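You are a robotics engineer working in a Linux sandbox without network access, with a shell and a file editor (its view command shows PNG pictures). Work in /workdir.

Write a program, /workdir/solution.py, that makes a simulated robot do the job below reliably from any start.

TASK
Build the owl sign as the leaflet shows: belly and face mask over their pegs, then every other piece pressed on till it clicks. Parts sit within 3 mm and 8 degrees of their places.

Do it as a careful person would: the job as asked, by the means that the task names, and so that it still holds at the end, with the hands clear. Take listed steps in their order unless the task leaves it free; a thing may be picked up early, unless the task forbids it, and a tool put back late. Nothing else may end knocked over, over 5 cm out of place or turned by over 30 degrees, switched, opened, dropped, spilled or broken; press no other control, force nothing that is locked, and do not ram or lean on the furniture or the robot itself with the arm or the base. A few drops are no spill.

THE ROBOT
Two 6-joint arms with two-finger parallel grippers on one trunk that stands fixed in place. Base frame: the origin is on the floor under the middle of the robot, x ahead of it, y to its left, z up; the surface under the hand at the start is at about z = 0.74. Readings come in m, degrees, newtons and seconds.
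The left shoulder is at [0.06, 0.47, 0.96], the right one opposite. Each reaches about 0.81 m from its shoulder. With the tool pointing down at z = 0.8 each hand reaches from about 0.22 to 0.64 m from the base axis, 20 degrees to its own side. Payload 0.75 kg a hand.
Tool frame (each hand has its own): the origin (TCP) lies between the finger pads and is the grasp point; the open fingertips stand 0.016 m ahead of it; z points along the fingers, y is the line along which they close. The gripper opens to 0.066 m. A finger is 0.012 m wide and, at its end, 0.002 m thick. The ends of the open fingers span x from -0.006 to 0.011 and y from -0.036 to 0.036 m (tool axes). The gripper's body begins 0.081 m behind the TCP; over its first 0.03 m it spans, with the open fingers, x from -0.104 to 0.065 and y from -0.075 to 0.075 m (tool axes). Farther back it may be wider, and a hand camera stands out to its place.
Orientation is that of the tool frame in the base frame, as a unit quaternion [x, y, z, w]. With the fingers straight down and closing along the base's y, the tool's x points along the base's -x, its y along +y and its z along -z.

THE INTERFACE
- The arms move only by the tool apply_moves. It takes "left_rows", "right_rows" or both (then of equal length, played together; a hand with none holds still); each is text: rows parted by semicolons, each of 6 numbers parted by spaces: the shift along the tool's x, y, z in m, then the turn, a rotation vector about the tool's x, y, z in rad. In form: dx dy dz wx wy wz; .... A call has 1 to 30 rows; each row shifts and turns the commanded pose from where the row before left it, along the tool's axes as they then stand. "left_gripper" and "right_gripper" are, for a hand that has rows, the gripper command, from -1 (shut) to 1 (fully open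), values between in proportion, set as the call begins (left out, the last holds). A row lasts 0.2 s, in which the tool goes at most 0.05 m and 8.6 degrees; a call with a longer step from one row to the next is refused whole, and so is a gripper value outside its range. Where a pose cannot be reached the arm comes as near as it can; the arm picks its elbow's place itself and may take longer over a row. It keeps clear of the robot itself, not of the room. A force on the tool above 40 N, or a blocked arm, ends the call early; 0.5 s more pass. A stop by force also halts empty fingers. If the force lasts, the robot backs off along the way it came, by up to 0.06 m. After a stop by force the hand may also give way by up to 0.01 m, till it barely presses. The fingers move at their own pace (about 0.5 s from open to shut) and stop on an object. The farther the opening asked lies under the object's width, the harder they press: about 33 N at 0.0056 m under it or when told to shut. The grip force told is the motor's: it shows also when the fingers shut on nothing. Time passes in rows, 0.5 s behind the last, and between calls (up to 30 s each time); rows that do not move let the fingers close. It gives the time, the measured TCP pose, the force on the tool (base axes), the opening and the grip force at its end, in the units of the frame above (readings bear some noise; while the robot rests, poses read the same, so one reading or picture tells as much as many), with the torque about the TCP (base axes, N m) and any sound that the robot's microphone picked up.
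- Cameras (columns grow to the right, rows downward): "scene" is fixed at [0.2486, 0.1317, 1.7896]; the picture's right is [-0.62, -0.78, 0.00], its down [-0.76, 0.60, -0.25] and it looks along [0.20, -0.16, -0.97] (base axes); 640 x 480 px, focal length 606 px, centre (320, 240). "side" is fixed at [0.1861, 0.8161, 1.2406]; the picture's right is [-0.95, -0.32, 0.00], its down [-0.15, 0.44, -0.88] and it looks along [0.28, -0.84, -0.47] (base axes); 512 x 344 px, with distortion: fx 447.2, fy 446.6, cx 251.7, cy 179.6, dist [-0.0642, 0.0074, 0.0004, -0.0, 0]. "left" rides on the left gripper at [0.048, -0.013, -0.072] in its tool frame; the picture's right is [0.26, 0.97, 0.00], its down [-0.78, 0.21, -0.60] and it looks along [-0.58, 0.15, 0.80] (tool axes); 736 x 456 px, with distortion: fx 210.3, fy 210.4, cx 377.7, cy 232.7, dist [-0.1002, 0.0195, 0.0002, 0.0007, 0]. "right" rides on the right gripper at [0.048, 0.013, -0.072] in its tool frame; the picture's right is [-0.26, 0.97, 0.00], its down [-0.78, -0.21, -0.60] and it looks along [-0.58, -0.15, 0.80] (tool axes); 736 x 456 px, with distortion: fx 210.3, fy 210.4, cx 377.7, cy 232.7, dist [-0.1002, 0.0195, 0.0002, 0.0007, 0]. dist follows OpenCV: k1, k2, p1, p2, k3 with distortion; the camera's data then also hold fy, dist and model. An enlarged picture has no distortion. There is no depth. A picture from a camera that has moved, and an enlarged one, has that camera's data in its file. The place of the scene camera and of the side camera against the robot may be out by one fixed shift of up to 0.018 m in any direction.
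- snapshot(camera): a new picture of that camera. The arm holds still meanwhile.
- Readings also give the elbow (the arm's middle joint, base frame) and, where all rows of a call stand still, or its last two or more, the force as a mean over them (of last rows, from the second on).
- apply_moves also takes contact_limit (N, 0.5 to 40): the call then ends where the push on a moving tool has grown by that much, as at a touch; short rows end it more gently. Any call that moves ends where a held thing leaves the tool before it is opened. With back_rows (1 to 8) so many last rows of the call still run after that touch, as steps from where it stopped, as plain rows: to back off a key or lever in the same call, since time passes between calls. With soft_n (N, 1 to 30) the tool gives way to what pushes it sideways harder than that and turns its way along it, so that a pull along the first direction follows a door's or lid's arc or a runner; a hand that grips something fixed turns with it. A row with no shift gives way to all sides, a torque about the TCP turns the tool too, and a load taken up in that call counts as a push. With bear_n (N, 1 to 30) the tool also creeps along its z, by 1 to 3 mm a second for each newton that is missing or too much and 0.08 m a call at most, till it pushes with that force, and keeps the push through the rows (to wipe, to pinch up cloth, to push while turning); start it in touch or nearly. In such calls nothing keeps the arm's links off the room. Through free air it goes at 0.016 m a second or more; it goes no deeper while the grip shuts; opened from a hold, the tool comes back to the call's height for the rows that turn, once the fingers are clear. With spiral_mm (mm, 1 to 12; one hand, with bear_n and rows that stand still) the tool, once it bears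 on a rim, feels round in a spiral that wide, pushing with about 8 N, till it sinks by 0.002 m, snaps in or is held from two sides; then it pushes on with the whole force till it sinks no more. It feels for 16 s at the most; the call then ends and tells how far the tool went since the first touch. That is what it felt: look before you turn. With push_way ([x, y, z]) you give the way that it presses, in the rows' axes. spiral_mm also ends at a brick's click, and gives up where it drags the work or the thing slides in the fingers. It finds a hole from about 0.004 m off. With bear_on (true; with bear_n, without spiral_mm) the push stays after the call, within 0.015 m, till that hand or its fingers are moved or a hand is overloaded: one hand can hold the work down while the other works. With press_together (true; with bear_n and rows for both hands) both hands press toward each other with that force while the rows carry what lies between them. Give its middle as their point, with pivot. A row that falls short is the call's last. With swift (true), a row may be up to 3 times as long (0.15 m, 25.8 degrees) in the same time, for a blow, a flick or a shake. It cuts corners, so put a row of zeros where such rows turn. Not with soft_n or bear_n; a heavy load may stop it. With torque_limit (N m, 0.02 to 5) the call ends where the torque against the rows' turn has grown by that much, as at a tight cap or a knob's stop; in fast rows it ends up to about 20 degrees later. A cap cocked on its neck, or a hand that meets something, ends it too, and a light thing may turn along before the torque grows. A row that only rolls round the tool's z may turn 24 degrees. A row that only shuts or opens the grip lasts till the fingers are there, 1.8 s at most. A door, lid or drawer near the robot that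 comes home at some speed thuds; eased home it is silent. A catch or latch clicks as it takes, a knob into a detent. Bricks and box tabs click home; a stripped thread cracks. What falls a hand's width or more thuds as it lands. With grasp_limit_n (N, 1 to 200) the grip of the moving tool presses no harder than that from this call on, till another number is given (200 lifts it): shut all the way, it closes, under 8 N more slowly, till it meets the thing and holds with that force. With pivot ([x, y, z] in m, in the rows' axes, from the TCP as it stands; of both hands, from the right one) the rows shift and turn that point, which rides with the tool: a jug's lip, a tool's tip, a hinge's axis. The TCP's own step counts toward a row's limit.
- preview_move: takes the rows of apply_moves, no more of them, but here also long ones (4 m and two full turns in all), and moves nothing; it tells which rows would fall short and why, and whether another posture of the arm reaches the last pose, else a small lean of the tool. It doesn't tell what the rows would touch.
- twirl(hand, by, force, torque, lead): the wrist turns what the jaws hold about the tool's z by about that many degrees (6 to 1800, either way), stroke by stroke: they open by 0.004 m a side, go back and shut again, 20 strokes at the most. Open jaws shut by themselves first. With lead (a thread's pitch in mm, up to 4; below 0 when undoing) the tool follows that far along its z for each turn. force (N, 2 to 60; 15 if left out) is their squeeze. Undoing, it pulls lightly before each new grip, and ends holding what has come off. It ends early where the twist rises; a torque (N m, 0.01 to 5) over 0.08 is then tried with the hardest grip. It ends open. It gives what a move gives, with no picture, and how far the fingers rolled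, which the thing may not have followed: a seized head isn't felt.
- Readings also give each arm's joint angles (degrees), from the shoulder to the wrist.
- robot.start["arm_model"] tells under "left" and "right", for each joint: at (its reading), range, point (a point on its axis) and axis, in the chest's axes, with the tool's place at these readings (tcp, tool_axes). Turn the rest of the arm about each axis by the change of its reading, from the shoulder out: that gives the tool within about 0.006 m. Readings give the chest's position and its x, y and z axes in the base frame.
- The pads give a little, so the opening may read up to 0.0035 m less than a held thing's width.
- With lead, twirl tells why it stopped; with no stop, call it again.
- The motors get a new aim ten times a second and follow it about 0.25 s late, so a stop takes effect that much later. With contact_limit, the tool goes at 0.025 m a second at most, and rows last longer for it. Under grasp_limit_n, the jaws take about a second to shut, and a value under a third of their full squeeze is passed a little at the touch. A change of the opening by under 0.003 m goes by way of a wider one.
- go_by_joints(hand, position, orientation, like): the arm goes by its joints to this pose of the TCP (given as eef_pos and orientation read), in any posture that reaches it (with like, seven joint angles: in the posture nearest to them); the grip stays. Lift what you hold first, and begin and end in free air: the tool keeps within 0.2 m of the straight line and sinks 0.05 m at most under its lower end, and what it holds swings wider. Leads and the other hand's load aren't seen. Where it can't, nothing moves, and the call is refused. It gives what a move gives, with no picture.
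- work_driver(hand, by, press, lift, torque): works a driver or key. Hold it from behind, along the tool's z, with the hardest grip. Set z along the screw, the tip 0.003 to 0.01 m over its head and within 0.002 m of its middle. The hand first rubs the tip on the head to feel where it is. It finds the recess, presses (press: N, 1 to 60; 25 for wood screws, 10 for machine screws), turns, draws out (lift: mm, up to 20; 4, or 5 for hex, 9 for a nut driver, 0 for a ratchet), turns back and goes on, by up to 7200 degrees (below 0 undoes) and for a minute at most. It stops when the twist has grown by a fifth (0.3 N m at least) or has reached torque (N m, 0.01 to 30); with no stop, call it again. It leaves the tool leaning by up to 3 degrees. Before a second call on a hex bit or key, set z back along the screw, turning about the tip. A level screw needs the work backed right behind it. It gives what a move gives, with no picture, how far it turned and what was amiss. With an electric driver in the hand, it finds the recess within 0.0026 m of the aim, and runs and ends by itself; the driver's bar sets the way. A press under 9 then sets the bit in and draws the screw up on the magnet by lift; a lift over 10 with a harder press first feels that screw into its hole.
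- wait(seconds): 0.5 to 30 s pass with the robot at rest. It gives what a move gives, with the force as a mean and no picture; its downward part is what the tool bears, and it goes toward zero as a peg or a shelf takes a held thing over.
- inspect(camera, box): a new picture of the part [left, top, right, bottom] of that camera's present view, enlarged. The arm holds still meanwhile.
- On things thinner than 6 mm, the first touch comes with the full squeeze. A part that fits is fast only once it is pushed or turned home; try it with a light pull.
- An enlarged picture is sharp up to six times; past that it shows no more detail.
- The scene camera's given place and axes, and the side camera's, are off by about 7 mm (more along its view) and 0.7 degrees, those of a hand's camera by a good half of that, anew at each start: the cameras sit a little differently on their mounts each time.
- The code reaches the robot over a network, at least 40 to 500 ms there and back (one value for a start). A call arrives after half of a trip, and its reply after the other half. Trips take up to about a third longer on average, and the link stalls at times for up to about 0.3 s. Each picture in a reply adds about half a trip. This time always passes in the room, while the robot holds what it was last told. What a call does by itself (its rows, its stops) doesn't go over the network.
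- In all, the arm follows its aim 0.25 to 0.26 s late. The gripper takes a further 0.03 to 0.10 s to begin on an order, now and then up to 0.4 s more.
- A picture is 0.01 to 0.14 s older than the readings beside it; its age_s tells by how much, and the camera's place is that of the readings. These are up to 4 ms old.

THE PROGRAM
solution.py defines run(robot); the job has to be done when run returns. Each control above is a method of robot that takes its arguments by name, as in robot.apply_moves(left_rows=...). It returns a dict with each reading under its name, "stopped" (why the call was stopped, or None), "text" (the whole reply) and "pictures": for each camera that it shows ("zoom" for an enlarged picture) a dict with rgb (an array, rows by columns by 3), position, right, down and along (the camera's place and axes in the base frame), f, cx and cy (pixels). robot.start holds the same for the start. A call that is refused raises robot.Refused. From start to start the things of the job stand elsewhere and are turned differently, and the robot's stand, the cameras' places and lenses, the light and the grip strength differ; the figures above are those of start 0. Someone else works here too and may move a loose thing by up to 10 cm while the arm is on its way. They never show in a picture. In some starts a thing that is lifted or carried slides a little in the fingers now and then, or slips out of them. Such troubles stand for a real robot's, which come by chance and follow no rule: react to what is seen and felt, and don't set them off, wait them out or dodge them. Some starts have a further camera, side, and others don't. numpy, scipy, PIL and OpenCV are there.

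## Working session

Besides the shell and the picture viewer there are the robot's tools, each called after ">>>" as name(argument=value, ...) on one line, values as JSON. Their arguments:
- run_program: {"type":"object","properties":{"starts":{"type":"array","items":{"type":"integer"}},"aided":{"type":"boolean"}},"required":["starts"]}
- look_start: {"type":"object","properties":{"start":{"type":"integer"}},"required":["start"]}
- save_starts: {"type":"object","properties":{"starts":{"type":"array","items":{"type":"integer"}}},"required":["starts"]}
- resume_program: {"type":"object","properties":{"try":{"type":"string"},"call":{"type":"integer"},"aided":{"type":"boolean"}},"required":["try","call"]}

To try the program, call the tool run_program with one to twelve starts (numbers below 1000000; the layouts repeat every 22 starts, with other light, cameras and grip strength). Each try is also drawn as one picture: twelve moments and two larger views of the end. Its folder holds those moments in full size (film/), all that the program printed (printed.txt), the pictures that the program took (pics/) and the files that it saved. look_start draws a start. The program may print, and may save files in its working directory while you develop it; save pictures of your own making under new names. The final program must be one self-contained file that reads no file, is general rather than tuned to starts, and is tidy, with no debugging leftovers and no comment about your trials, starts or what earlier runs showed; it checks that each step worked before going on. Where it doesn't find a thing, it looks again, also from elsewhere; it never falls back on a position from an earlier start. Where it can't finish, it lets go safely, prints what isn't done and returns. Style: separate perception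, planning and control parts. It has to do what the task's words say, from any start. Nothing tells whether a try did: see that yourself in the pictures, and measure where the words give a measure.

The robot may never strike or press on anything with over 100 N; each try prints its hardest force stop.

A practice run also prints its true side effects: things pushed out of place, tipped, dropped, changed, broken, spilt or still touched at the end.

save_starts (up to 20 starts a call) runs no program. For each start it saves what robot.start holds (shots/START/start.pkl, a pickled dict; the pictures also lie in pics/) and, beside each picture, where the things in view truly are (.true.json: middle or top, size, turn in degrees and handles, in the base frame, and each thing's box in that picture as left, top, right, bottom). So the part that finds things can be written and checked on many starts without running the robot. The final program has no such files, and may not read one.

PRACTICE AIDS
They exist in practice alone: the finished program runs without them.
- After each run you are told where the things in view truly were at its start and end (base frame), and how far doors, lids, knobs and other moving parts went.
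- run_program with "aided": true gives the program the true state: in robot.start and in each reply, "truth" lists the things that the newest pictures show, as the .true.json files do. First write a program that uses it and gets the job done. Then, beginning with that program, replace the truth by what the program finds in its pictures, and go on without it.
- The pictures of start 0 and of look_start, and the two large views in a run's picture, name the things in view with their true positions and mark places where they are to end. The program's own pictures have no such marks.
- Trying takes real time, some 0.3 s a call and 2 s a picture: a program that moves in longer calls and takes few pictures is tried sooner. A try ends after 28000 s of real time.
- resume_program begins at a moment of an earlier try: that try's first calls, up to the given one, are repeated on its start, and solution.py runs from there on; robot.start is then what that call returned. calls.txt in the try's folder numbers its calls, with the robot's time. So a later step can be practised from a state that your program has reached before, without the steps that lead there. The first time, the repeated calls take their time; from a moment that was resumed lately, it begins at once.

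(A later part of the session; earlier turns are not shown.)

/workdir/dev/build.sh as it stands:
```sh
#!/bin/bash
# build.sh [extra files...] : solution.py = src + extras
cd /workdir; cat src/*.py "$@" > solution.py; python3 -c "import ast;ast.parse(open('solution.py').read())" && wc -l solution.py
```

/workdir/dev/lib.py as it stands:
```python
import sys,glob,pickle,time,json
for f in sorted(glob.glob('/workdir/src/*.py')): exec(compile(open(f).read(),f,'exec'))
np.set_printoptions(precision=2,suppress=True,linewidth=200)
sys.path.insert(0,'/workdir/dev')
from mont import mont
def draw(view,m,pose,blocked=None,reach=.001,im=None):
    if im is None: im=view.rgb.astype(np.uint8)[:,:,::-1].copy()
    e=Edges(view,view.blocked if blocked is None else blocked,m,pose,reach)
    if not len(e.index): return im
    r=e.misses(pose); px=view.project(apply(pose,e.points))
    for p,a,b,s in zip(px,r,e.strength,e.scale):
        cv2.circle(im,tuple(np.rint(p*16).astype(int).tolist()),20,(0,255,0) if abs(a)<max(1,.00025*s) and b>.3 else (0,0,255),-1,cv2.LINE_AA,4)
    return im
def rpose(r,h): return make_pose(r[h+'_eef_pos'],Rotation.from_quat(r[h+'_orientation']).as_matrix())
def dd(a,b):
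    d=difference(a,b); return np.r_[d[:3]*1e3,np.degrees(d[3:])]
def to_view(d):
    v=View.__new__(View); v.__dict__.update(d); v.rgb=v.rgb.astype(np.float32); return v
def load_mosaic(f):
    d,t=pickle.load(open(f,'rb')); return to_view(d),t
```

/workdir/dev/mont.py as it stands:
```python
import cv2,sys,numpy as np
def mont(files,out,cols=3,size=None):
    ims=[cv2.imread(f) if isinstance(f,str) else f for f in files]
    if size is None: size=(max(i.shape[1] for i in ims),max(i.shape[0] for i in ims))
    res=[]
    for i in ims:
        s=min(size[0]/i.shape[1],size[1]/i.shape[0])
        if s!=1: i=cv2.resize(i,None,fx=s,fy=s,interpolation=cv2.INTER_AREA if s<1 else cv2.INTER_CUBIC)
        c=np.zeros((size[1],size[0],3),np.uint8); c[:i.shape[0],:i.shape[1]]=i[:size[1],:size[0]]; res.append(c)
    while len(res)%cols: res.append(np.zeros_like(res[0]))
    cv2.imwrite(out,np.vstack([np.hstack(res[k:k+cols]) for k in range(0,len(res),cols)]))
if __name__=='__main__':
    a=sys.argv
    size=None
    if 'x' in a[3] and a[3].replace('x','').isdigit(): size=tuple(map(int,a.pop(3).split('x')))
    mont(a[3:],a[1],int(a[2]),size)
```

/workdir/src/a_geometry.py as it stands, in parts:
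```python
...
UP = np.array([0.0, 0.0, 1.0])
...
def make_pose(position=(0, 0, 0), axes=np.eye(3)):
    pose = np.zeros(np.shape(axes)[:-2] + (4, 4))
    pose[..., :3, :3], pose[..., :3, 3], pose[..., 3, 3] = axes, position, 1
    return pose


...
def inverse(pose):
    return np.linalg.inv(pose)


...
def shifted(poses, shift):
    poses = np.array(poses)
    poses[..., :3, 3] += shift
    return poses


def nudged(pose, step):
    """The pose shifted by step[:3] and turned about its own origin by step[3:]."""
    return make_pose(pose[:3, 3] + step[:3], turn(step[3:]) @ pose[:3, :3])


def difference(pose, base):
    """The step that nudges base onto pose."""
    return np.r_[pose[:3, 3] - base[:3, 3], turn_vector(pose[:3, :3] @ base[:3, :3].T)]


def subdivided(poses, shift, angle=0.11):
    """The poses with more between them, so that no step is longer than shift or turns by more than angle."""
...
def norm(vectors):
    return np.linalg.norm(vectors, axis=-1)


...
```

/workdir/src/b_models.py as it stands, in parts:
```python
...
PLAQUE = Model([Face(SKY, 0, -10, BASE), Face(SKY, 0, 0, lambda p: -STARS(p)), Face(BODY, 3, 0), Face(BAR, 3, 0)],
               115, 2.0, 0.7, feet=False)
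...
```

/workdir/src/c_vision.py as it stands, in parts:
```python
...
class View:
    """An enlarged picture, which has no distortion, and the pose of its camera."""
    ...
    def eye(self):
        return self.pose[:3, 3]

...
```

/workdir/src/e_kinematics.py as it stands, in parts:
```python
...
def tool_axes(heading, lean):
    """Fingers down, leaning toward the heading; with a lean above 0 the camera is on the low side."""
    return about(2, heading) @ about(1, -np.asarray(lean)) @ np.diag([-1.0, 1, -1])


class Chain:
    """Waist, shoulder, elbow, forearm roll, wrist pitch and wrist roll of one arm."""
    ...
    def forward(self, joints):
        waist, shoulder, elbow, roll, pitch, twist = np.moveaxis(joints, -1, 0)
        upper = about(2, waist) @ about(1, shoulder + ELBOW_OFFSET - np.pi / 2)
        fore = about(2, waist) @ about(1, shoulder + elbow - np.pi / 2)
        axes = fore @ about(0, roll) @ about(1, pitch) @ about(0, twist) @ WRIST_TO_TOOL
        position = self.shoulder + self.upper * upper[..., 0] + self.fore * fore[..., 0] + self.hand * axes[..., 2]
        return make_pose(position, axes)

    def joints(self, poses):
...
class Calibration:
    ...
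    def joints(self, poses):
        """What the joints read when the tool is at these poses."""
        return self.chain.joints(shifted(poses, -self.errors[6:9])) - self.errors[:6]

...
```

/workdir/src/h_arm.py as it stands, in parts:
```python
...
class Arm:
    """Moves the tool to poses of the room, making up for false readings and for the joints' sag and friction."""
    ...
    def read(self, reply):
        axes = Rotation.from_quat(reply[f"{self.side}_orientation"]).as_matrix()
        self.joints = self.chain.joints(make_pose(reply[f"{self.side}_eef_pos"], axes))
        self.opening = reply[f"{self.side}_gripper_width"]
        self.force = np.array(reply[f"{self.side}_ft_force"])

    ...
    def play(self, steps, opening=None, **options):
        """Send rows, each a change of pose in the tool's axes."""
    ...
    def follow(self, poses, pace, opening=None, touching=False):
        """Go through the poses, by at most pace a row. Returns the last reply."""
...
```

```bash
cd /workdir && sed -n '/pick belly/,/Traceback/p' runs/015_start7/out.txt | cut -c1-190 | grep -v "travel<" | tail -42; echo; sed -n '/pick belly/,/Traceback/p' runs/015_start11/out.txt | cut -c1-190| grep -v "travel<" | head -60; cd runs/015_start11; python3 ../../dev/mont.py ../../view/a.png 4 490x304 $(ls o*.jpg | tail -n +11)
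```

```text
  98  218.5  grip r run<run<_run_code p [522.  -46.2 787.2] F [-2.4 -2.6  3. ] w 58.2 0.0
  99  221.2  mv r run<run<_run_code p [521.1 -47.2 823.9] err [-0.9 -1.1 -3.2 -0.3  0.4  0.1] F [ 1.7  1.3 -1.5] w 58.4
 100  221.2 piece belly see_piece<run<run merit 1.19 moved [-0.4 -0.7 -0.  -0.   0.4  0.1] at [524.2 -39.8 771.8] tilt 0.3 0.1s
 100  221.2 seat [-0.4 -0.7 -0.  -0.1  0.4  0.1]
 100  221.2 pick face mask cost 0.9 left q [ -10.   50.   72.  -18.   33. -152.] tip [29.   0.  -5.9] lean -26 w 53.0 0.1s
 107  242.9 piece face mask see_piece<take<fetch merit 0.96 moved [-5.7  2.6  0.3 -0.1  0.7  0.1] at [627.8 319.  756.6] tilt 0.1 0.2s
 107  242.9 pick face mask cost 1.1 left q [  -9.   42.   87.  -15.   31. -156.] tip [-29.    0.   -4.5] lean -20 w 53.0 0.1s
 109  245.8 piece face mask see_piece<take<fetch merit 0.96 moved [-0.2 -0.9 -0.2 -0.3  0.3 -0.1] at [627.6 318.1 756.4] tilt 0.5 0.2s
 109  245.8 pick face mask cost 0.8 left q [  -9.   42.   87.  -16.   32. -156.] tip [-29.   -0.   -4.6] lean -20 w 53.0 0.1s
 110  248.2  mv l settle<take<fetch p [593.1 331.6 783.2] err [-0.2 -1.   1.2 -0.1 -0.   0.1] F [-2.4  0.   1. ] w 63.2
 111  249.2  mv l settle<take<fetch p [595.3 332.6 783.4] err [ 2.   0.1  1.4  0.  -0.6 -0.3] F [-2.2 -0.5  1. ] w 63.2
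 112  250.2  mv l settle<take<fetch p [591.3 333.3 781.1] err [-1.9  0.7 -0.9  0.1  0.7  0.4] F [-2.5  0.6  0.9] w 63.2
 113  251.3  mv l settle<take<fetch p [592.8 331.8 781.4] err [-0.4 -0.7 -0.5 -0.1  0.3 -0.4] F [-0.2  0.1  1. ] w 63.2
 114  252.9  mv l settle<take<fetch p [593.2 332.  766.3] err [-0.  -0.4  0.4 -0.2 -0.1 -0. ] F [-0.1 -0.5  1.3] w 63.2
 115  254.9  grip l take<fetch<run p [593.3 332.4 765.5] F [-1.3  1.2  2.3] w 51.8 25.9
 116  256.9  mv l take<fetch<run p [593.5 332.9 795. ] err [ 0.2  0.5 -0.5  0.2  0.4 -0.2] F [ 0.1 -0.7 -1.8] w 51.8
 117  256.9 load face mask sup 0.98 n 299 e 0.07 moved [ 2.   1.   1.  -0.3 -0.3  3.1] tilt 0.8 tip [-29.9   0.5  -4.8]
 121  272.4 load face mask sup 0.99 n 309 e 0.10 moved [0.6 0.3 0.2 0.1 0.2 0.2] tilt 0.4 tip [-29.8   0.4  -4.8]
 122  272.4 plaque see_plaque<hover<run sup 0.99 n 478 e 0.14 moved [-1.5 -0.9 -0.3  0.   0.3  0.1] 0.1s
 123  274.8  mv l settle<hover<run p [492.6  46.4 804.4] err [ 1.1  0.6 -0.4 -0.  -0.4  0. ] F [ 0.2 -0.4  0.2] w 51.8
 124  275.9  mv l settle<hover<run p [491.1  45.2 805.7] err [-0.5 -0.6  0.8  0.2  0.2  0.1] F [-2.9  2.9  0.5] w 51.8
 125  276.9  mv l settle<hover<run p [491.3  45.5 803.9] err [-0.3 -0.3 -1.   0.1  0.  -0.3] F [ 2.5 -2.9 -1. ] w 51.8
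 126  277.9  mv l settle<hover<run p [492.4  48.  802. ] err [ 0.8  2.2 -2.9  0.1 -0.1 -0.1] F [ 2.9 -3.9 -2.1] w 51.8
 127  278.9  mv l settle<hover<run p [490.7  43.8 807.3] err [-0.9 -2.   2.5 -0.  -0.   0.4] F [-0.3 -0.5 -1.5] w 51.8
 128  279.9  mv l settle<hover<run p [491.9  46.5 803.2] err [ 0.3  0.7 -1.7 -0.1  0.1 -0.1] F [ 2.6 -2.6 -2. ] w 51.8
 129  280.9  mv l settle<hover<run p [491.8  46.1 806.5] err [0.2 0.3 1.6 0.2 0.1 0.1] F [-0.1 -0.3 -2.5] w 51.8
 130  282.0  mv l settle<hover<run p [491.3  45.7 802.7] err [-0.2 -0.1 -2.1 -0.3 -0.3 -0.2] F [ 1.1 -1.2 -1.2] w 51.8
 131  283.2  mv l settle<hover<run p [491.6  45.4 803.9] err [ 0.1 -0.5  3.5 -0.1 -0.2 -0.1] F [-2.3  1.8  0.4] w 51.8
 132  284.4  mv l settle<hover<run p [492.6  44.1 801.1] err [ 1.  -1.7  0.7 -0.1  0.   0.4] F [-2.3  2.9  0. ] w 51.8
 133  285.6  mv l settle<hover<run p [490.9  46.6 796.9] err [-0.7  0.8 -3.5  0.   0.1 -0.5] F [ 4.8 -4.8 -2. ] w 51.8
 134  286.8  mv l settle<hover<run p [491.6  48.  801.6] err [0.  2.2 1.3 0.5 0.1 0.6] F [ 1.  -0.3 -2.2] w 51.8
 135  288.0  mv l settle<hover<run p [490.9  44.  799.9] err [-0.7 -1.8 -0.4 -0.3 -0.  -0.6] F [ 1.2 -1.4  0.2] w 51.8
 136  289.0  mv l settle<hover<run p [491.2  46.  801.2] err [-0.4  0.2  0.8  0.1  0.1  0.3] F [-3.1  2.6  0.1] w 51.8
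 137  290.0  mv l settle<hover<run p [492.6  46.5 800.4] err [1.1 0.7 0.  0.2 0.  0.1] F [ 0.6 -0.6  1. ] w 51.8
 138  291.1  mv l settle<hover<run p [491.7  46.8 797.6] err [ 0.1  1.  -2.8  0.  -0.1 -0. ] F [ 2.5 -2.6 -1.8] w 51.8
 139  293.5  mv l run<run<_run_code p [492.3  44.6 790.7] err [ 0.7 -1.2  4.9 -0.2 -0.   0.1] F [-2.6  3.   0.3] w 51.8
 140  295.3  grip l run<run<_run_code p [493.   42.7 790.2] F [-3.   2.5  0.6] w 56.7 0.0
 141  297.9  mv l run<run<_run_code p [491.   44.3 825.8] err [-2.   1.6 -4.4  0.4  0.5  0.2] F [ 0.3 -0.6 -1.3] w 56.7
 142  297.9 piece face mask see_piece<run<run merit 0.98 moved [ 1.6 -1.1  0.3 -0.4  0.1 -0.1] at [531.1  40.6 772. ] tilt 0.4 0.2s
 142  297.9 seat [ 1.7 -1.   0.4 -0.4  0.1 -0.1]
 142  297.9 pick left wing cost inf 0.1s
 142  297.9 Traceback (most recent call last):

  35   91.5 pick belly cost 3.4 left q [-34.  41.  87.   8.  40. 144.] tip [ 0.1 -0.  -3.6] lean -15 w 52.0 0.3s
  41  119.5 piece belly see_piece<take<fetch merit 1.27 moved [ 1.1  0.5  2.2  2.8 -0.9 -0.1] at [513.4 181.4 759.4] tilt 0.4 0.1s
  41  119.5 pick belly cost 3.2 left q [-35.  42.  86.  12.  42. 140.] tip [-0.  0. -5.] lean -15 w 52.0 0.1s
  42  121.3  mv l settle<take<fetch p [505.7 182.7 784.8] err [-0.7  0.6 -0.3 -0.2 -0.   0.2] F [-2.   1.1  1.2] w 62.2
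  43  122.7  mv l settle<take<fetch p [507.5 182.1 771.7] err [ 1.2  0.   2.7 -0.  -0.5 -0.3] F [-2.1  1.5  0.6] w 62.2
  44  123.4  mv l settle<take<fetch p [505.4 182.  767. ] err [-0.9 -0.1 -2.   0.1  0.3  0.5] F [-1.9  3.   0.2] w 62.2
  45  124.2  mv l settle<take<fetch p [505.3 181.5 767.2] err [-1.  -0.6 -1.9  0.1  0.2 -0.3] F [ 2.2 -1.4 -1.4] w 62.2
  46  125.0  mv l settle<take<fetch p [506.7 182.9 769.5] err [ 0.4  0.8  0.4  0.2 -0.3 -0. ] F [ 2.8 -2.3 -2. ] w 62.2
  47  126.8  grip l take<fetch<run p [507.  183.9 769.9] F [ 0.3 -1.3  0. ] w 51.1 28.2
  48  128.5  mv l take<fetch<run p [506.2 183.6 799.6] err [-0.9 -0.3 -0.3  0.1  0.3 -0. ] F [ 0.2 -0.7 -2.4] w 51.1
  49  128.5 load belly sup 0.71 n 133 e 0.10 moved [ 0.1  2.1  0.5  0.4  0.3 -0.1] tilt 0.4 tip [-0.2  0.5 -4.6]
  52  133.6 load belly sup 0.83 n 156 e 0.11 moved [ 0.2  0.4 -0.1 -0.1  0.2  0. ] tilt 0.6 tip [-0.2  0.5 -4.7]
  53  133.6 plaque see_plaque<hover<run sup 0.04 n 13 e 0.27 moved [ 8.1 -1.1 -1.7  0.6 -2.1 -1.8] 1.1s
  54  136.3  mv l settle<hover<run p [467.1  25.8 795.5] err [-1.7 -0.5  2.7 -0.1 -0.3  0.4] F [-0.7  0.8  4.5] w 51.2
  55  137.1  mv l settle<hover<run p [467.6  24.8 792.3] err [-1.2 -1.5 -0.5  0.  -0.2 -0.2] F [-4.   4.8  3.8] w 51.0
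  56  137.8  mv l settle<hover<run p [469.   26.7 793.3] err [ 0.3  0.5  0.6  0.3  0.4 -0.3] F [-2.4  3.3 -0.6] w 51.0
  57  139.0  mv l settle<hover<run p [471.7  26.4 791.4] err [ 2.9  0.1  3.2 -0.3 -0.8  0.2] F [-2.5  1.6 14.5] w 51.0
  58  140.2  mv l settle<hover<run p [471.5  26.1 791.5] err [ 2.8 -0.1  3.3 -0.4 -0.3 -0.2] F [-1.7  3.5 11. ] w 51.0
  59  141.4  mv l settle<hover<run p [471.4  25.9 791.5] err [ 2.6 -0.3  3.3 -0.2 -0.3  0.1] F [-0.9  2.9  9.7] w 51.0
  60  142.5  mv l settle<hover<run p [471.3  25.6 791. ] err [ 2.5 -0.7  2.8 -0.4 -0.5  0.3] F [ 0.2  0.2 16.5] w 51.0
  61  143.5  mv l settle<hover<run p [470.8  25.7 791. ] err [ 2.  -0.6  2.8 -0.2 -0.3  0.1] F [ 2.4 -1.  13.6] w 51.0
  62  144.5  mv l settle<hover<run p [470.1  26.1 791. ] err [ 1.3 -0.2  2.8 -0.3 -0.4 -0.1] F [ 2.7 -1.7 15.6] w 51.0
  63  145.5  mv l settle<hover<run p [469.   26.1 790.7] err [ 0.2 -0.2  2.5  0.1 -0.1 -0.3] F [-1.3  2.6 17. ] w 51.0
  64  146.4  mv l settle<hover<run p [468.8  25.9 790.3] err [ 0.  -0.4  2.   0.   0.  -0.2] F [-4.3  6.1 18.6] w 51.0
  65  148.2  mv l run<run<_run_code p [469.   25.5 787.5] err [ 0.2 -0.8  4.8 -0.3 -0.1 -0. ] F [-3.2  3.8 23.6] w 51.2
  66  149.8  grip l run<run<_run_code p [465.7  24.4 778.7] F [-1.5  2.  16.6] w 55.8 0.0
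  67  152.2  mv l run<run<_run_code p [455.9  30.9 792.5] err [ -9.7   6.5 -26.3   2.4   2.3  -0.2] F [ 0.  -0.1 -1. ] w 56.1
  68  152.2 piece belly see_piece<run<run merit 1.16 moved [ -4.    2.8  11.6   0.5 -17.5  -3.8] at [471.8  29.  780.6] tilt 19.7 0.1s
  68  152.2 seat [-2.9 -3.6 11.7 17.5  0.5 -3.7]
  68  152.2 pick face mask cost 7.4 left q [ -15.   56.   59.  -20.   57. -116.] tip [29.  -0.  -3.6] lean -20 w 53.0 0.5s
  73  165.7 piece face mask see_piece<take<fetch merit 0.97 moved [ 1.1 -0.6  4.4  0.   0.2 -0.1] at [617.9 223.4 760.3] tilt 0.2 0.2s
  73  165.7 pick face mask cost 6.2 left q [ -15.   56.   58.  -19.   58. -117.] tip [29.  -0.  -6.3] lean -20 w 53.0 0.4s
  74  167.9  mv l settle<take<fetch p [621.  259.4 784. ] err [ 0.9 -0.4  0.   0.1 -0.   0.1] F [-5.   0.8  1.8] w 62.9
  75  169.5  mv l settle<take<fetch p [618.9 259.7 766.8] err [-1.2 -0.2 -1.2 -0.   0.1 -0.1] F [-1.   0.5  3. ] w 63.6
  76  170.2  mv l settle<take<fetch p [619.1 260.1 766.9] err [-1.   0.3 -1.1  0.1  0.4  0.2] F [-4.6  1.2  0.9] w 63.2
  77  171.0  mv l settle<take<fetch p [621.4 260.1 767.4] err [ 1.3  0.3 -0.6 -0.3 -0.3  0.1] F [ 5.  -1.7 -2. ] w 63.2
  78  171.8  mv l settle<take<fetch p [619.2 260.4 766.7] err [-0.8  0.6 -1.3  0.2  0.3  0.2] F [ 5.2 -1.8 -2.6] w 63.2
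  79  173.6  grip l take<fetch<run p [617.9 260.1 766.9] F [ 5.7 -0.8  0.1] w 52.1 28.1
  80  175.3  mv l take<fetch<run p [618.1 260.1 795.1] err [ 0.2 -0.  -1.8  0.2  0.1 -0. ] F [ 0.5 -0.1 -1.7] w 52.1
  81  175.3 load face mask sup 1.00 n 338 e 0.10 moved [-1.6 -1.   0.4  0.1  0.5  0.3] tilt 0.8 tip [30.4  0.6 -7.3]
  85  187.4  mv l settle<lay_down<fetch p [511.2 194.4 771.8] err [-0.  -0.4  0.1 -0.   0.1  0.4] F [-3.3  2.2  0.8] w 52.1
  86  188.5  mv l lay_down<fetch<run p [511.4 194.4 766.6] err [ 0.2 -0.4 -0.1  0.1  0.  -0. ] F [-0.4 -0.3  3.1] w 52.1
  87  190.1  grip l let_go<lay_down<fetch p [511.2 194.4 766.6] F [-0.3  0.2  4.6] w 61.9 0.1
  88  192.3  mv l let_go<lay_down<fetch p [508.8 195.4 808.6] err [-2.3  1.  -2.9  0.1  0.4 -0.2] F [ 0.8  0.3 -2.4] w 61.9
  88  192.3 pick face mask cost 1.9 left q [-17.  56.  64. -35.  75. -63.] tip [29.  -0.  -5.1] lean -35 w 53.0 0.1s
  92  205.1 piece face mask see_piece<take<fetch merit 0.95 moved [-0.6 -1.   0.8  0.1 -0.   0.1] at [540.8 216.7 759.8] tilt 0.1 0.1s
  92  205.1 pick face mask cost 1.9 left q [-17.  56.  64. -35.  75. -63.] tip [29.  -0.  -5.1] lean -35 w 53.0 0.1s
  93  206.8  mv l settle<take<fetch p [520.1 211.6 782.2] err [-1.4 -0.6  0.2 -0.2  0.3  0. ] F [-0.4  0.3  1.1] w 63.2
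  94  208.4  mv l settle<take<fetch p [521.8 211.2 766.6] err [ 0.4 -1.   0.5  0.  -0.1 -0. ] F [-3.4  1.3  2.1] w 63.2
  95  209.1  mv l settle<take<fetch p [522.1 212.  765.8] err [ 0.6 -0.2 -0.3 -0.1 -0.2  0. ] F [ 1.8 -0.2  2.3] w 63.1
  96  211.3  grip l take<fetch<run p [522.3 213.1 765.7] F [ 2.8 -0.6  3.7] w 52.9 28.5
  97  213.1  mv l take<fetch<run p [520.1 214.7 793.2] err [-2.2  1.6 -2.5  0.5  0.6 -0.1] F [ 4.5 -2.1 -2.3] w 52.9
  98  213.1 load face mask sup 0.86 n 216 e 0.09 moved [ 0.1  0.1  0.6  0.2 -0.1 -0.1] tilt 0.9 tip [27.7 -0.2 -5.6]
 102  219.3 load face mask sup 0.95 n 240 e 0.14 moved [-0.4  0.2 -0.5  0.   0.3  0.1] tilt 1.9 tip [27.8 -0.2 -5.6]
 103  219.3 plaque see_plaque<hover<run sup 0.06 n 22 e 0.25 moved [ 6.9  3.1  5.1 -0.1  1.1  0.5] 0.9s
 104  221.8  mv l settle<hover<run p [558.4  10.7 805.9] err [-0.1 -0.3  0.2 -0.1  0.1 -0. ] F [-3.2  2.8  0.8] w 52.9
 105  223.0  mv l settle<hover<run p [560.6  10.2 804. ] err [ 2.1 -0.7  2.8 -0.5 -0.3  0.2] F [0.8 0.9 1.1] w 52.9
 106  224.1  mv l settle<hover<run p [556.5  11.2 798.2] err [-2.1  0.3 -3.   0.6  0.2 -0.3] F [ 0.  -0.2  1.9] w 52.9
 107  225.1  mv l settle<hover<run p [557.9  11.9 797.6] err [-0.6  1.  -3.6  0.1  0.3  0.1] F [ 1.8 -1.  -2.1] w 52.9
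 108  226.3  mv l settle<hover<run p [558.9  11.5 800.5] err [ 0.4  0.5 -0.7  0.2  0.  -0.2] F [ 0.5 -0.1 -2.2] w 52.9
```

View /workdir/view/a.png

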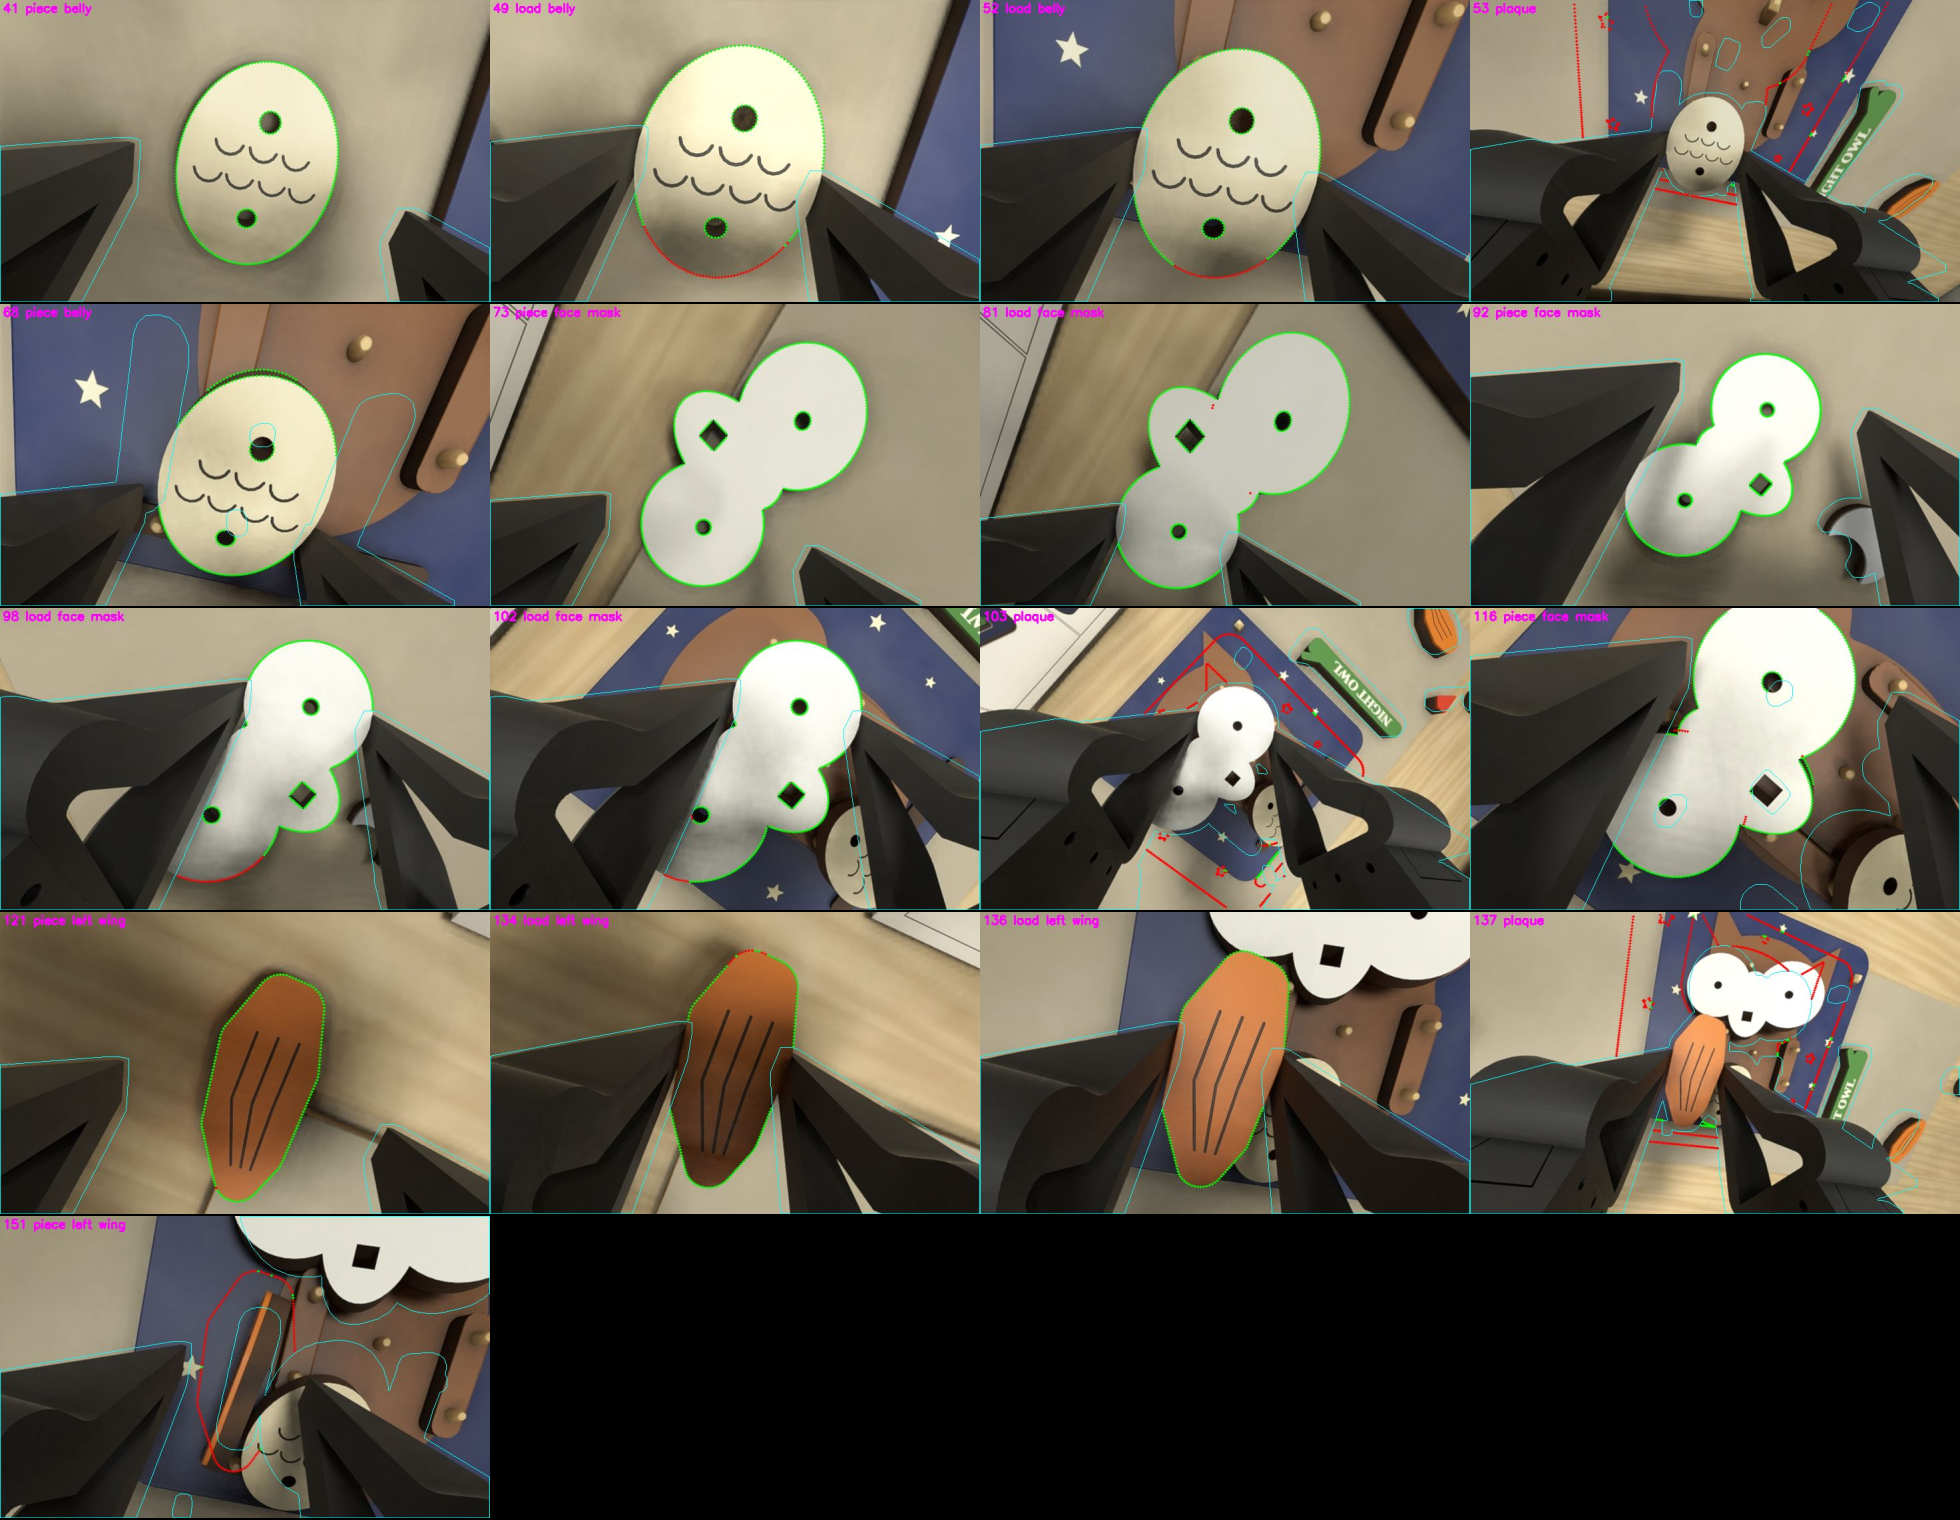

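```bash
cd /workdir
cat > dev/exp9.py <<'E'


import pickle
def run(robot):
    np.set_printoptions(precision=2, suppress=True, linewidth=200)
    a = Arm(robot, 'left'); r = Arm(robot, 'right'); F=open('out.txt','w'); R=[]
    r.follow([make_pose((.25,-.53,1.02),tool_axes(0.,0.))],.04)
    def send(aims):
        c=subdivided(a.chain.forward(np.array([a.aim,*aims])),.045,.14); a.play(inverse(c[:-1])@c[1:]); a.aim=aims[-1]
    def log(tag,P):
        e=np.degrees(a.joints-a.calibration.joints(P)); R.append((tag,a.joints,a.aim,P))
        F.write(f"{tag:6s} xyz {difference(a.pose,P)[:3]*1e3} e {e} lag {np.degrees(a.joints-a.aim)}\n")
    for x,y,h,l in [(.49,.04,130,-20),(.55,.0,-20,30),(.40,.25,40,0),(.52,.02,90,-35),(.3,.2,-100,10)]:
        P=make_pose((x,y,.86),tool_axes(np.radians(h),np.radians(l))); F.write(f"q {np.degrees(a.calibration.joints(P))}\n")
        q0,q1=a.joints,a.calibration.joints(shifted(P,.04*UP))
        a.follow(list(a.chain.forward(np.linspace(q0,q1,12))),.03)
        a.follow([P],.008); log('down',P)
        t=a.calibration.joints(P); dq=t-a.calibration.joints(shifted(P,.01*UP)); d=np.where(np.abs(dq)>np.radians(.05),np.sign(dq),np.sign(a.way+1e-9))
        for k in range(4):
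            e=t-a.joints; e=np.where(np.abs(e)>np.radians([.015,.015,.02,.06,.05,.1]),e,0)
            final=a.aim+e+a.PLAY*(d-a.way); back=np.where(e*d<0,3.2*a.PLAY,0)*d; a.way=d
            send([final-back,final-back,final-.4*back,final-.12*back,final]); log('fix',P)
        a.play([np.eye(4)]*5); log('wait',P)
        for k in (1,2,3):
            Q=shifted(P,-.004*k*UP); dq=a.calibration.joints(Q)-a.calibration.joints(shifted(Q,.004*UP)); send([a.aim+dq/2,a.aim+dq]); log('lower',Q)
    pickle.dump(R,open('j.pkl','wb'))
E
dev/build.sh dev/exp9.py
```

```text
1494 solution.py
```

>>> run_program(starts=[7,11])

```text
start 7: the program ran to its end; ended at 105 s after 53 calls; force stops 0; side effects: none; picture: runs/016_start7/film.png
truly, at the start (base frame, m): owl plaque middle [0.521, 0.009, 0.764], turned -5.0 degrees; owl belly middle [0.299, 0.039, 0.745], turned 119.0 degrees; owl face mask middle [0.625, 0.323, 0.754], turned -22.0 degrees; owl branch middle [0.495, -0.306, 0.754], turned 84.0 degrees; owl right wing middle [0.282, -0.107, 0.745], turned -166.0 degrees; owl left wing middle [0.441, 0.215, 0.754], turned 11.0 degrees; owl beak middle [0.432, -0.368, 0.745], turned -160.0 degrees; owl eye middle [0.554, -0.191, 0.754], turned 76.0 degrees; owl eye middle [0.366, -0.32, 0.754], turned 167.0 degrees; owl moon middle [0.519, 0.316, 0.754], turned 35.0 degrees; beige work board middle [0.496, 0.01, 0.744], turned -90.0 degrees
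truly, at the end (base frame, m): owl plaque middle [0.521, 0.009, 0.764], turned -5.0 degrees; owl belly middle [0.299, 0.039, 0.745], turned 119.0 degrees; owl face mask middle [0.625, 0.323, 0.754], turned -22.0 degrees; owl branch middle [0.495, -0.306, 0.754], turned 84.0 degrees; owl right wing middle [0.282, -0.107, 0.745], turned -166.0 degrees; owl left wing middle [0.441, 0.215, 0.754], turned 11.0 degrees; owl beak middle [0.432, -0.368, 0.745], turned -160.0 degrees; owl eye middle [0.554, -0.191, 0.754], turned 76.0 degrees; owl eye middle [0.366, -0.32, 0.754], turned 167.0 degrees; owl moon middle [0.519, 0.316, 0.754], turned 35.0 degrees; beige work board middle [0.496, 0.01, 0.744], turned -90.0 degrees

start 11: the program ran to its end; ended at 93 s after 53 calls; force stops 0; side effects: none; picture: runs/016_start11/film.png
truly, at the start (base frame, m): owl plaque middle [0.497, 0.032, 0.764], turned -89.0 degrees; owl belly middle [0.507, 0.186, 0.754], turned -95.0 degrees; owl face mask middle [0.617, 0.227, 0.754], turned 80.0 degrees; owl branch middle [0.476, -0.125, 0.754], turned 0.0 degrees; owl right wing middle [0.45, -0.264, 0.754], turned 69.0 degrees; owl left wing middle [0.634, 0.372, 0.754], turned -82.0 degrees; owl beak middle [0.379, -0.204, 0.754], turned -22.0 degrees; owl eye middle [0.552, -0.366, 0.745], turned 30.0 degrees; owl eye middle [0.322, -0.265, 0.745], turned 96.0 degrees; owl moon middle [0.482, 0.288, 0.754], turned -149.0 degrees; beige work board middle [0.502, 0.032, 0.744], turned -89.0 degrees
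truly, at the end (base frame, m): owl plaque middle [0.497, 0.032, 0.764], turned -89.0 degrees; owl belly middle [0.507, 0.186, 0.754], turned -95.0 degrees; owl face mask middle [0.617, 0.227, 0.754], turned 80.0 degrees; owl branch middle [0.476, -0.125, 0.754], turned 0.0 degrees; owl right wing middle [0.45, -0.264, 0.754], turned 69.0 degrees; owl left wing middle [0.634, 0.372, 0.754], turned -82.0 degrees; owl beak middle [0.379, -0.204, 0.754], turned -22.0 degrees; owl eye middle [0.552, -0.366, 0.745], turned 30.0 degrees; owl eye middle [0.322, -0.265, 0.745], turned 96.0 degrees; owl moon middle [0.482, 0.288, 0.754], turned -149.0 degrees; beige work board middle [0.502, 0.032, 0.744], turned -89.0 degrees
```

```bash
cd /workdir && cat runs/016_start7/out.txt; cut -c1-35 runs/016_start11/out.txt | paste - - - - - - - - - - | tr -s ' '
```

```text
q [ -44.35   44.3    62.18   -2.4    53.64 -173.27]
down   xyz [ 0.6  0.9 -0.8] e [ 0.02 -0.05  0.27  0.3  -0.3   0.27] lag [ 0.09 -0.01 -1.05 -0.22  0.72  0.02]
fix    xyz [-0.5 -0.8 -0. ] e [-0.09 -0.02  0.05  0.01 -0.13 -0.24] lag [ 0.14 -0.02 -1.   -0.21  0.59 -0.23]
fix    xyz [ 0.4  1.5 -2.9] e [ 0.19  0.05  0.49 -0.24 -0.5   0.53] lag [ 0.33  0.02 -0.51 -0.46  0.09  0.31]
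fix    xyz [ 0.3 -1.5  3.2] e [-0.14 -0.03 -0.54  0.23  0.4  -0.41] lag [ 0.19 -0.01 -1.05 -0.23  0.49 -0.1 ]
fix    xyz [-1.3  0.8 -2.6] e [-0.06  0.05  0.36  0.1  -0.1  -0.14] lag [ 0.13  0.03 -0.69 -0.13  0.4  -0.24]
wait   xyz [-1.5  0.8 -3. ] e [-0.07  0.04  0.45  0.11 -0.18 -0.15] lag [ 0.12  0.03 -0.6  -0.13  0.31 -0.26]
lower  xyz [-0.8 -0.1  0.3] e [-0.08 -0.1   0.11  0.08  0.05 -0.16] lag [ 0.11 -0.11 -0.94 -0.15  0.54 -0.26]
lower  xyz [-0.7  0.1  0.5] e [-0.06 -0.13  0.12  0.07  0.06 -0.13] lag [ 0.13 -0.14 -0.92 -0.16  0.55 -0.24]
lower  xyz [-0.6 -0.2  0. ] e [-0.07 -0.03  0.03  0.08  0.05 -0.15] lag [ 0.12 -0.04 -1.01 -0.16  0.54 -0.26]
q [-47.72  60.12  34.55  15.7   59.23 -32.65]
down   xyz [ -3.1   1.9 -13.8] e [-0.06  0.25  1.86  0.08 -1.13 -0.4 ] lag [ 0.2   2.   -0.02 -0.36  0.56  0.44]
fix    xyz [ 0.8 -0.5  8.2] e [ 0.   -0.82  0.26  0.11 -0.13 -0.04] lag [ 0.2   0.9   0.24 -0.25  0.42  0.4 ]
fix    xyz [-1.3  0.4 -5.1] e [-0.06  0.22  0.42  0.05 -0.2  -0.17] lag [ 0.13  1.12  0.66 -0.21  0.22  0.27]
fix    xyz [ 2.  -1.2  7.7] e [ 0.11 -0.4  -0.45 -0.22 -0.04  0.34] lag [ 0.25  0.72  0.2  -0.47  0.18  0.61]
fix    xyz [-0.1  0.6 -1.4] e [-0.03 -0.21  0.71  0.31 -0.5  -0.34] lag [ 0.22  0.51  0.92 -0.16 -0.28  0.27]
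wait   xyz [-0.1  0.6 -1.6] e [-0.01 -0.09  0.48  0.19 -0.31 -0.24] lag [ 0.24  0.64  0.68 -0.28 -0.09  0.37]
lower  xyz [ 0.4 -0.5  1.8] e [-0.05 -0.02 -0.22  0.19  0.08 -0.16] lag [ 0.19  0.7  -0.02 -0.28  0.3   0.46]
lower  xyz [ 0.1 -0.6  1.9] e [-0.07 -0.35  0.46  0.24 -0.46 -0.17] lag [ 0.18  0.37  0.67 -0.24 -0.23  0.44]
lower  xyz [-0.8  0.5 -2.5] e [-0.06  0.    0.44  0.21 -0.19 -0.18] lag [ 0.18  0.72  0.64 -0.26  0.03  0.43]
q [-32.89  18.94 104.31   0.    56.75 -72.89]
down   xyz [ 0.8 -0.6 -1.3] e [ 0.    0.07  0.19 -0.03 -0.67 -0.22] lag [-0.21  0.35 -0.04  0.28  0.12 -0.33]
fix    xyz [-0.2  0.7 -0.4] e [ 0.13  0.17 -0.18 -0.16  0.4   0.09] lag [-0.07  0.52 -0.22  0.15  0.52 -0.24]
fix    xyz [ 0.3 -0.2  1. ] e [ 0.02 -0.18  0.07 -0.06 -0.14  0.43] lag [-0.05  0.34 -0.15  0.09  0.38  0.1 ]
fix    xyz [-0.6 -0.6 -0.3] e [-0.07  0.04  0.   -0.11  0.03 -0.25] lag [-0.12  0.38 -0.15  0.04  0.41 -0.15]
fix    xyz [-0.2  0.8 -0.8] e [ 0.08 -0.01  0.2   0.   -0.19  0.46] lag [-0.04  0.37  0.05  0.04  0.19  0.31]
wait   xyz [-0.3  0.9 -1.1] e [ 0.08 -0.    0.26  0.   -0.25  0.46] lag [-0.04  0.38  0.1   0.04  0.13  0.31]
lower  xyz [0.3 0.6 0. ] e [ 0.09 -0.01  0.02  0.   -0.01  0.47] lag [-0.03  0.37 -0.14  0.04  0.38  0.32]
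lower  xyz [-0.1  0.7  0.4] e [ 0.08 -0.11  0.09  0.    0.02  0.45] lag [-0.05  0.27 -0.06  0.04  0.4   0.3 ]
lower  xyz [0.1 0.6 0.5] e [ 0.08 -0.09  0.03  0.    0.06  0.46] lag [-0.04  0.29 -0.12  0.04  0.44  0.31]
q [ -36.09   53.5    49.31  -32.64   59.26 -113.54]
down   xyz [ 1.3 -0.6 -1.3] e [ 0.03  0.56 -0.85  0.09  0.32 -0.25] lag [-0.13  1.06 -0.97  0.53  1.2  -0.41]
fix    xyz [-0.5  1.1 -0.7] e [ 0.07 -0.51  1.22 -0.4  -0.84  0.49] lag [-0.06  0.55  0.24  0.12  0.36  0.08]
fix    xyz [ 0.1 -0.5 -0.9] e [-0.05  0.14 -0.1   0.05 -0.1   0.05] lag [-0.11  0.69  0.14  0.18  0.27  0.13]
fix    xyz [-0.2  1.3 -1.1] e [ 0.09  0.13 -0.14  0.12  0.42 -0.16] lag [-0.02  0.82  0.    0.24  0.69 -0.08]
fix    xyz [ 0.4 -1.5  2.6] e [-0.09 -0.2   0.01 -0.12 -0.3   0.26] lag [-0.11  0.62  0.01  0.12  0.38  0.17]
wait   xyz [ 0.3 -1.4  2.1] e [-0.06 -0.09 -0.12 -0.16 -0.15  0.16] lag [-0.08  0.73 -0.12  0.08  0.54  0.08]
lower  xyz [ 0.2 -1.4  4.2] e [-0.09 -0.35 -0.03 -0.05 -0.12  0.21] lag [-0.11  0.47 -0.03  0.19  0.57  0.13]
lower  xyz [ 0.4 -1.4  4.3] e [-0.08 -0.22 -0.32  0.05  0.13  0.06] lag [-0.1   0.6  -0.32  0.29  0.82 -0.02]
lower  xyz [ 0.6 -1.6  4. ] e [-0.08 -0.22 -0.24 -0.03 -0.05  0.17] lag [-0.1   0.6  -0.24  0.22  0.64  0.08]
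q [-43.77   9.39 119.75 -11.61  45.85  63.97]
down   xyz [-1.4  1.5 -1.9] e [-0.07  0.19  0.13  0.26  0.21 -0.3 ] lag [ 0.28  0.18 -0.12  0.26  0.61  0.03]
fix    xyz [ 0.5 -0.1 -0.3] e [ 0.07  0.06  0.   -0.09 -0.14  0.24] lag [ 0.35  0.23 -0.12  0.17  0.47  0.27]
fix    xyz [-1.6  0.3 -0.8] e [-0.21 -0.01  0.18  0.18  0.   -0.3 ] lag [ 0.14  0.23  0.06  0.34  0.47 -0.03]
fix    xyz [ 1.3 -0.2  0.6] e [ 0.15 -0.02 -0.09 -0.11 -0.09  0.08] lag [ 0.29  0.21 -0.04  0.24  0.37  0.05]
fix    xyz [-1.5  1.8 -0.8] e [0.03 0.04 0.09 0.12 0.48 0.35] lag [0.33 0.25 0.05 0.36 0.85 0.32]
wait   xyz [-1.6  1.8 -0.9] e [0.02 0.04 0.11 0.11 0.45 0.34] lag [0.32 0.26 0.07 0.35 0.83 0.31]
lower  xyz [-0.6  0.7  0.6] e [ 0.03 -0.09 -0.04  0.05  0.38  0.3 ] lag [ 0.32  0.12 -0.07  0.29  0.76  0.27]
lower  xyz [-0.5  0.2  1.2] e [-0.02 -0.1  -0.16  0.08  0.52  0.2 ] lag [ 0.27  0.11 -0.2   0.32  0.89  0.18]
lower  xyz [-0.6  0.   0.6] e [-0.05 -0.07 -0.06  0.01  0.28  0.42] lag [ 0.25  0.15 -0.1   0.25  0.65  0.39]
q [ -44.36 44.25 62.26 -2.39 	down xyz [ 0.3 1. -0.3] e [ 0.0	fix xyz [-0.5 -0.2 -0.4] e [ 0.0	fix xyz [-0.2 0.5 -1.5] e [-0.0	fix xyz [-0.4 -0.4 1.6] e [ 0.0	fix xyz [ 0.5 -0.4 0.2] e [-0.0	wait xyz [ 0.2 -0.2 -0.4] e [-0.0	lower xyz [0.6 0.4 0.1] e [ 0. 	lower xyz [0.4 1.1 0.2] e [ 0.04 -	lower xyz [0.8 0.7 0.1] e [ 0.03 
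q [-47.73 60.04 34.71 15.72 59.	down xyz [-0.1 -0.5 0.8] e [-0.0	fix xyz [-0.6 -0. -2.6] e [ 0. 	fix xyz [ 0. -0.3 1. ] e [-0.0	fix xyz [-0.9 -0.1 -3.8] e [-0.0	fix xyz [-0.3 0.9 0.3] e [-0. 	wait xyz [-0.2 0.8 0.4] e [-0.0	lower xyz [-0.3 0.5 1.7] e [-0.0	lower xyz [ 0.3 -0.4 4.1] e [-0.0	lower xyz [ 0.6 -0.9 5. ] e [-0.0
q [-32.89 18.91 104.36 0. 56.	down xyz [-1.8 -0.6 -1.1] e [-0.2	fix xyz [ 0.7 1.2 -0.7] e [ 0.2	fix xyz [-1.1 -1. -0.6] e [-0.2	fix xyz [1.8 0.4 1.8] e [ 0.31 	fix xyz [-0.7 -0. -1.2] e [-0.2	wait xyz [-0.9 -0. -1.5] e [-0.2	lower xyz [-0.8 -0.2 -1.3] e [-0.2	lower xyz [-0.9 -0.3 -0.2] e [-0.2	lower xyz [-1.1 0.1 -0.5] e [-0.2
q [ -36.09 53.45 49.42 -32.65 	down xyz [ 1.2 -0.3 1.5] e [ 0.0	fix xyz [-3.3 0. -5.2] e [-0.1	fix xyz [3.2 0.3 2.8] e [ 0.1 -	fix xyz [-2. 0.2 -1.1] e [-0.0	fix xyz [ 1.5 -0.6 -0.2] e [-0. 	wait xyz [ 1.3 -0.6 -0.6] e [-0.0	lower xyz [ 1.3 -0.6 1.5] e [-0.0	lower xyz [ 1.3 -0.9 3.8] e [-0.0	lower xyz [ 1.9 -1.2 3.4] e [-0.0
q [-43.78 9.36 119.8 -11.61 45.	down xyz [ 0.2 0.7 -1.6] e [ 0.1	fix xyz [-0.3 -0.5 0.5] e [-0.1	fix xyz [-0.2 0.8 -1.3] e [ 0.2	fix xyz [-0. -0.7 1. ] e [-0.1	fix xyz [-0.6 1.1 -1.5] e [ 0.1	wait xyz [-0.6 1.3 -1.7] e [ 0.1	lower xyz [ 0.4 0.4 -0.3] e [ 0.1	lower xyz [ 0.7 0.1 -0.8] e [ 0.1	lower xyz [ 0.3 0.7 -0.2] e [ 0.1
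```

```bash
cd /workdir && python3 - <<'E'
exec(open('/workdir/dev/lib.py').read())
np.set_printoptions(precision=3)
for f,st in (('runs/008_start0/log.pkl',0),('runs/008_start21/log.pkl',21)):
    Lg=pickle.load(open(f,'rb')); S=pickle.load(open(f'shots/{st}/start.pkl','rb')); K=Chain(S['arm_model']['left'],S['chest position'])
    M=None; A=[];B=[];C=[];D=[];Ms=[]
    for e in Lg:
        if 'z' in e and e['h']=='left' and norm(np.array(e['z']['position'])-e['r']['left_eef_pos'])<.2:
            q=np.radians(np.delete(e['r']['left_joint angles'],2))*[-1,1,1,-1,1,-1]; P=rpose(e['r'],'left'); c=View(e['z']).given_pose
            Ms.append((q,P,c))
    M0=inverse(Ms[0][1])@Ms[0][2]; M=nudged(M0,np.mean([difference(inverse(P)@c,M0) for q,P,c in Ms],0))
    print(len(Ms),'mount',M[:3,3]*1e3, Ms[0][2][:3,3], Lg[0]['r']['left_eef_pos'],Lg[0]['r']['left_orientation'])
    for name,g in (('pose-cam',lambda q,P,c:dd(P,c@inverse(M))),('fk-cam',lambda q,P,c:dd(K.forward(q),c@inverse(M))),('fk-pose',lambda q,P,c:dd(K.forward(q),P)),('q-ik(cam)',lambda q,P,c:np.degrees(q-K.joints(c@inverse(M)))),('q-ik(pose)',lambda q,P,c:np.degrees(q-K.joints(P)))):
        X=np.array([g(*m) for m in Ms]); print(name,X.mean(0),X.std(0))
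E
```

```text
Traceback (most recent call last):
  File "<stdin>", line 11, in <module>
KeyError: 'r'
```

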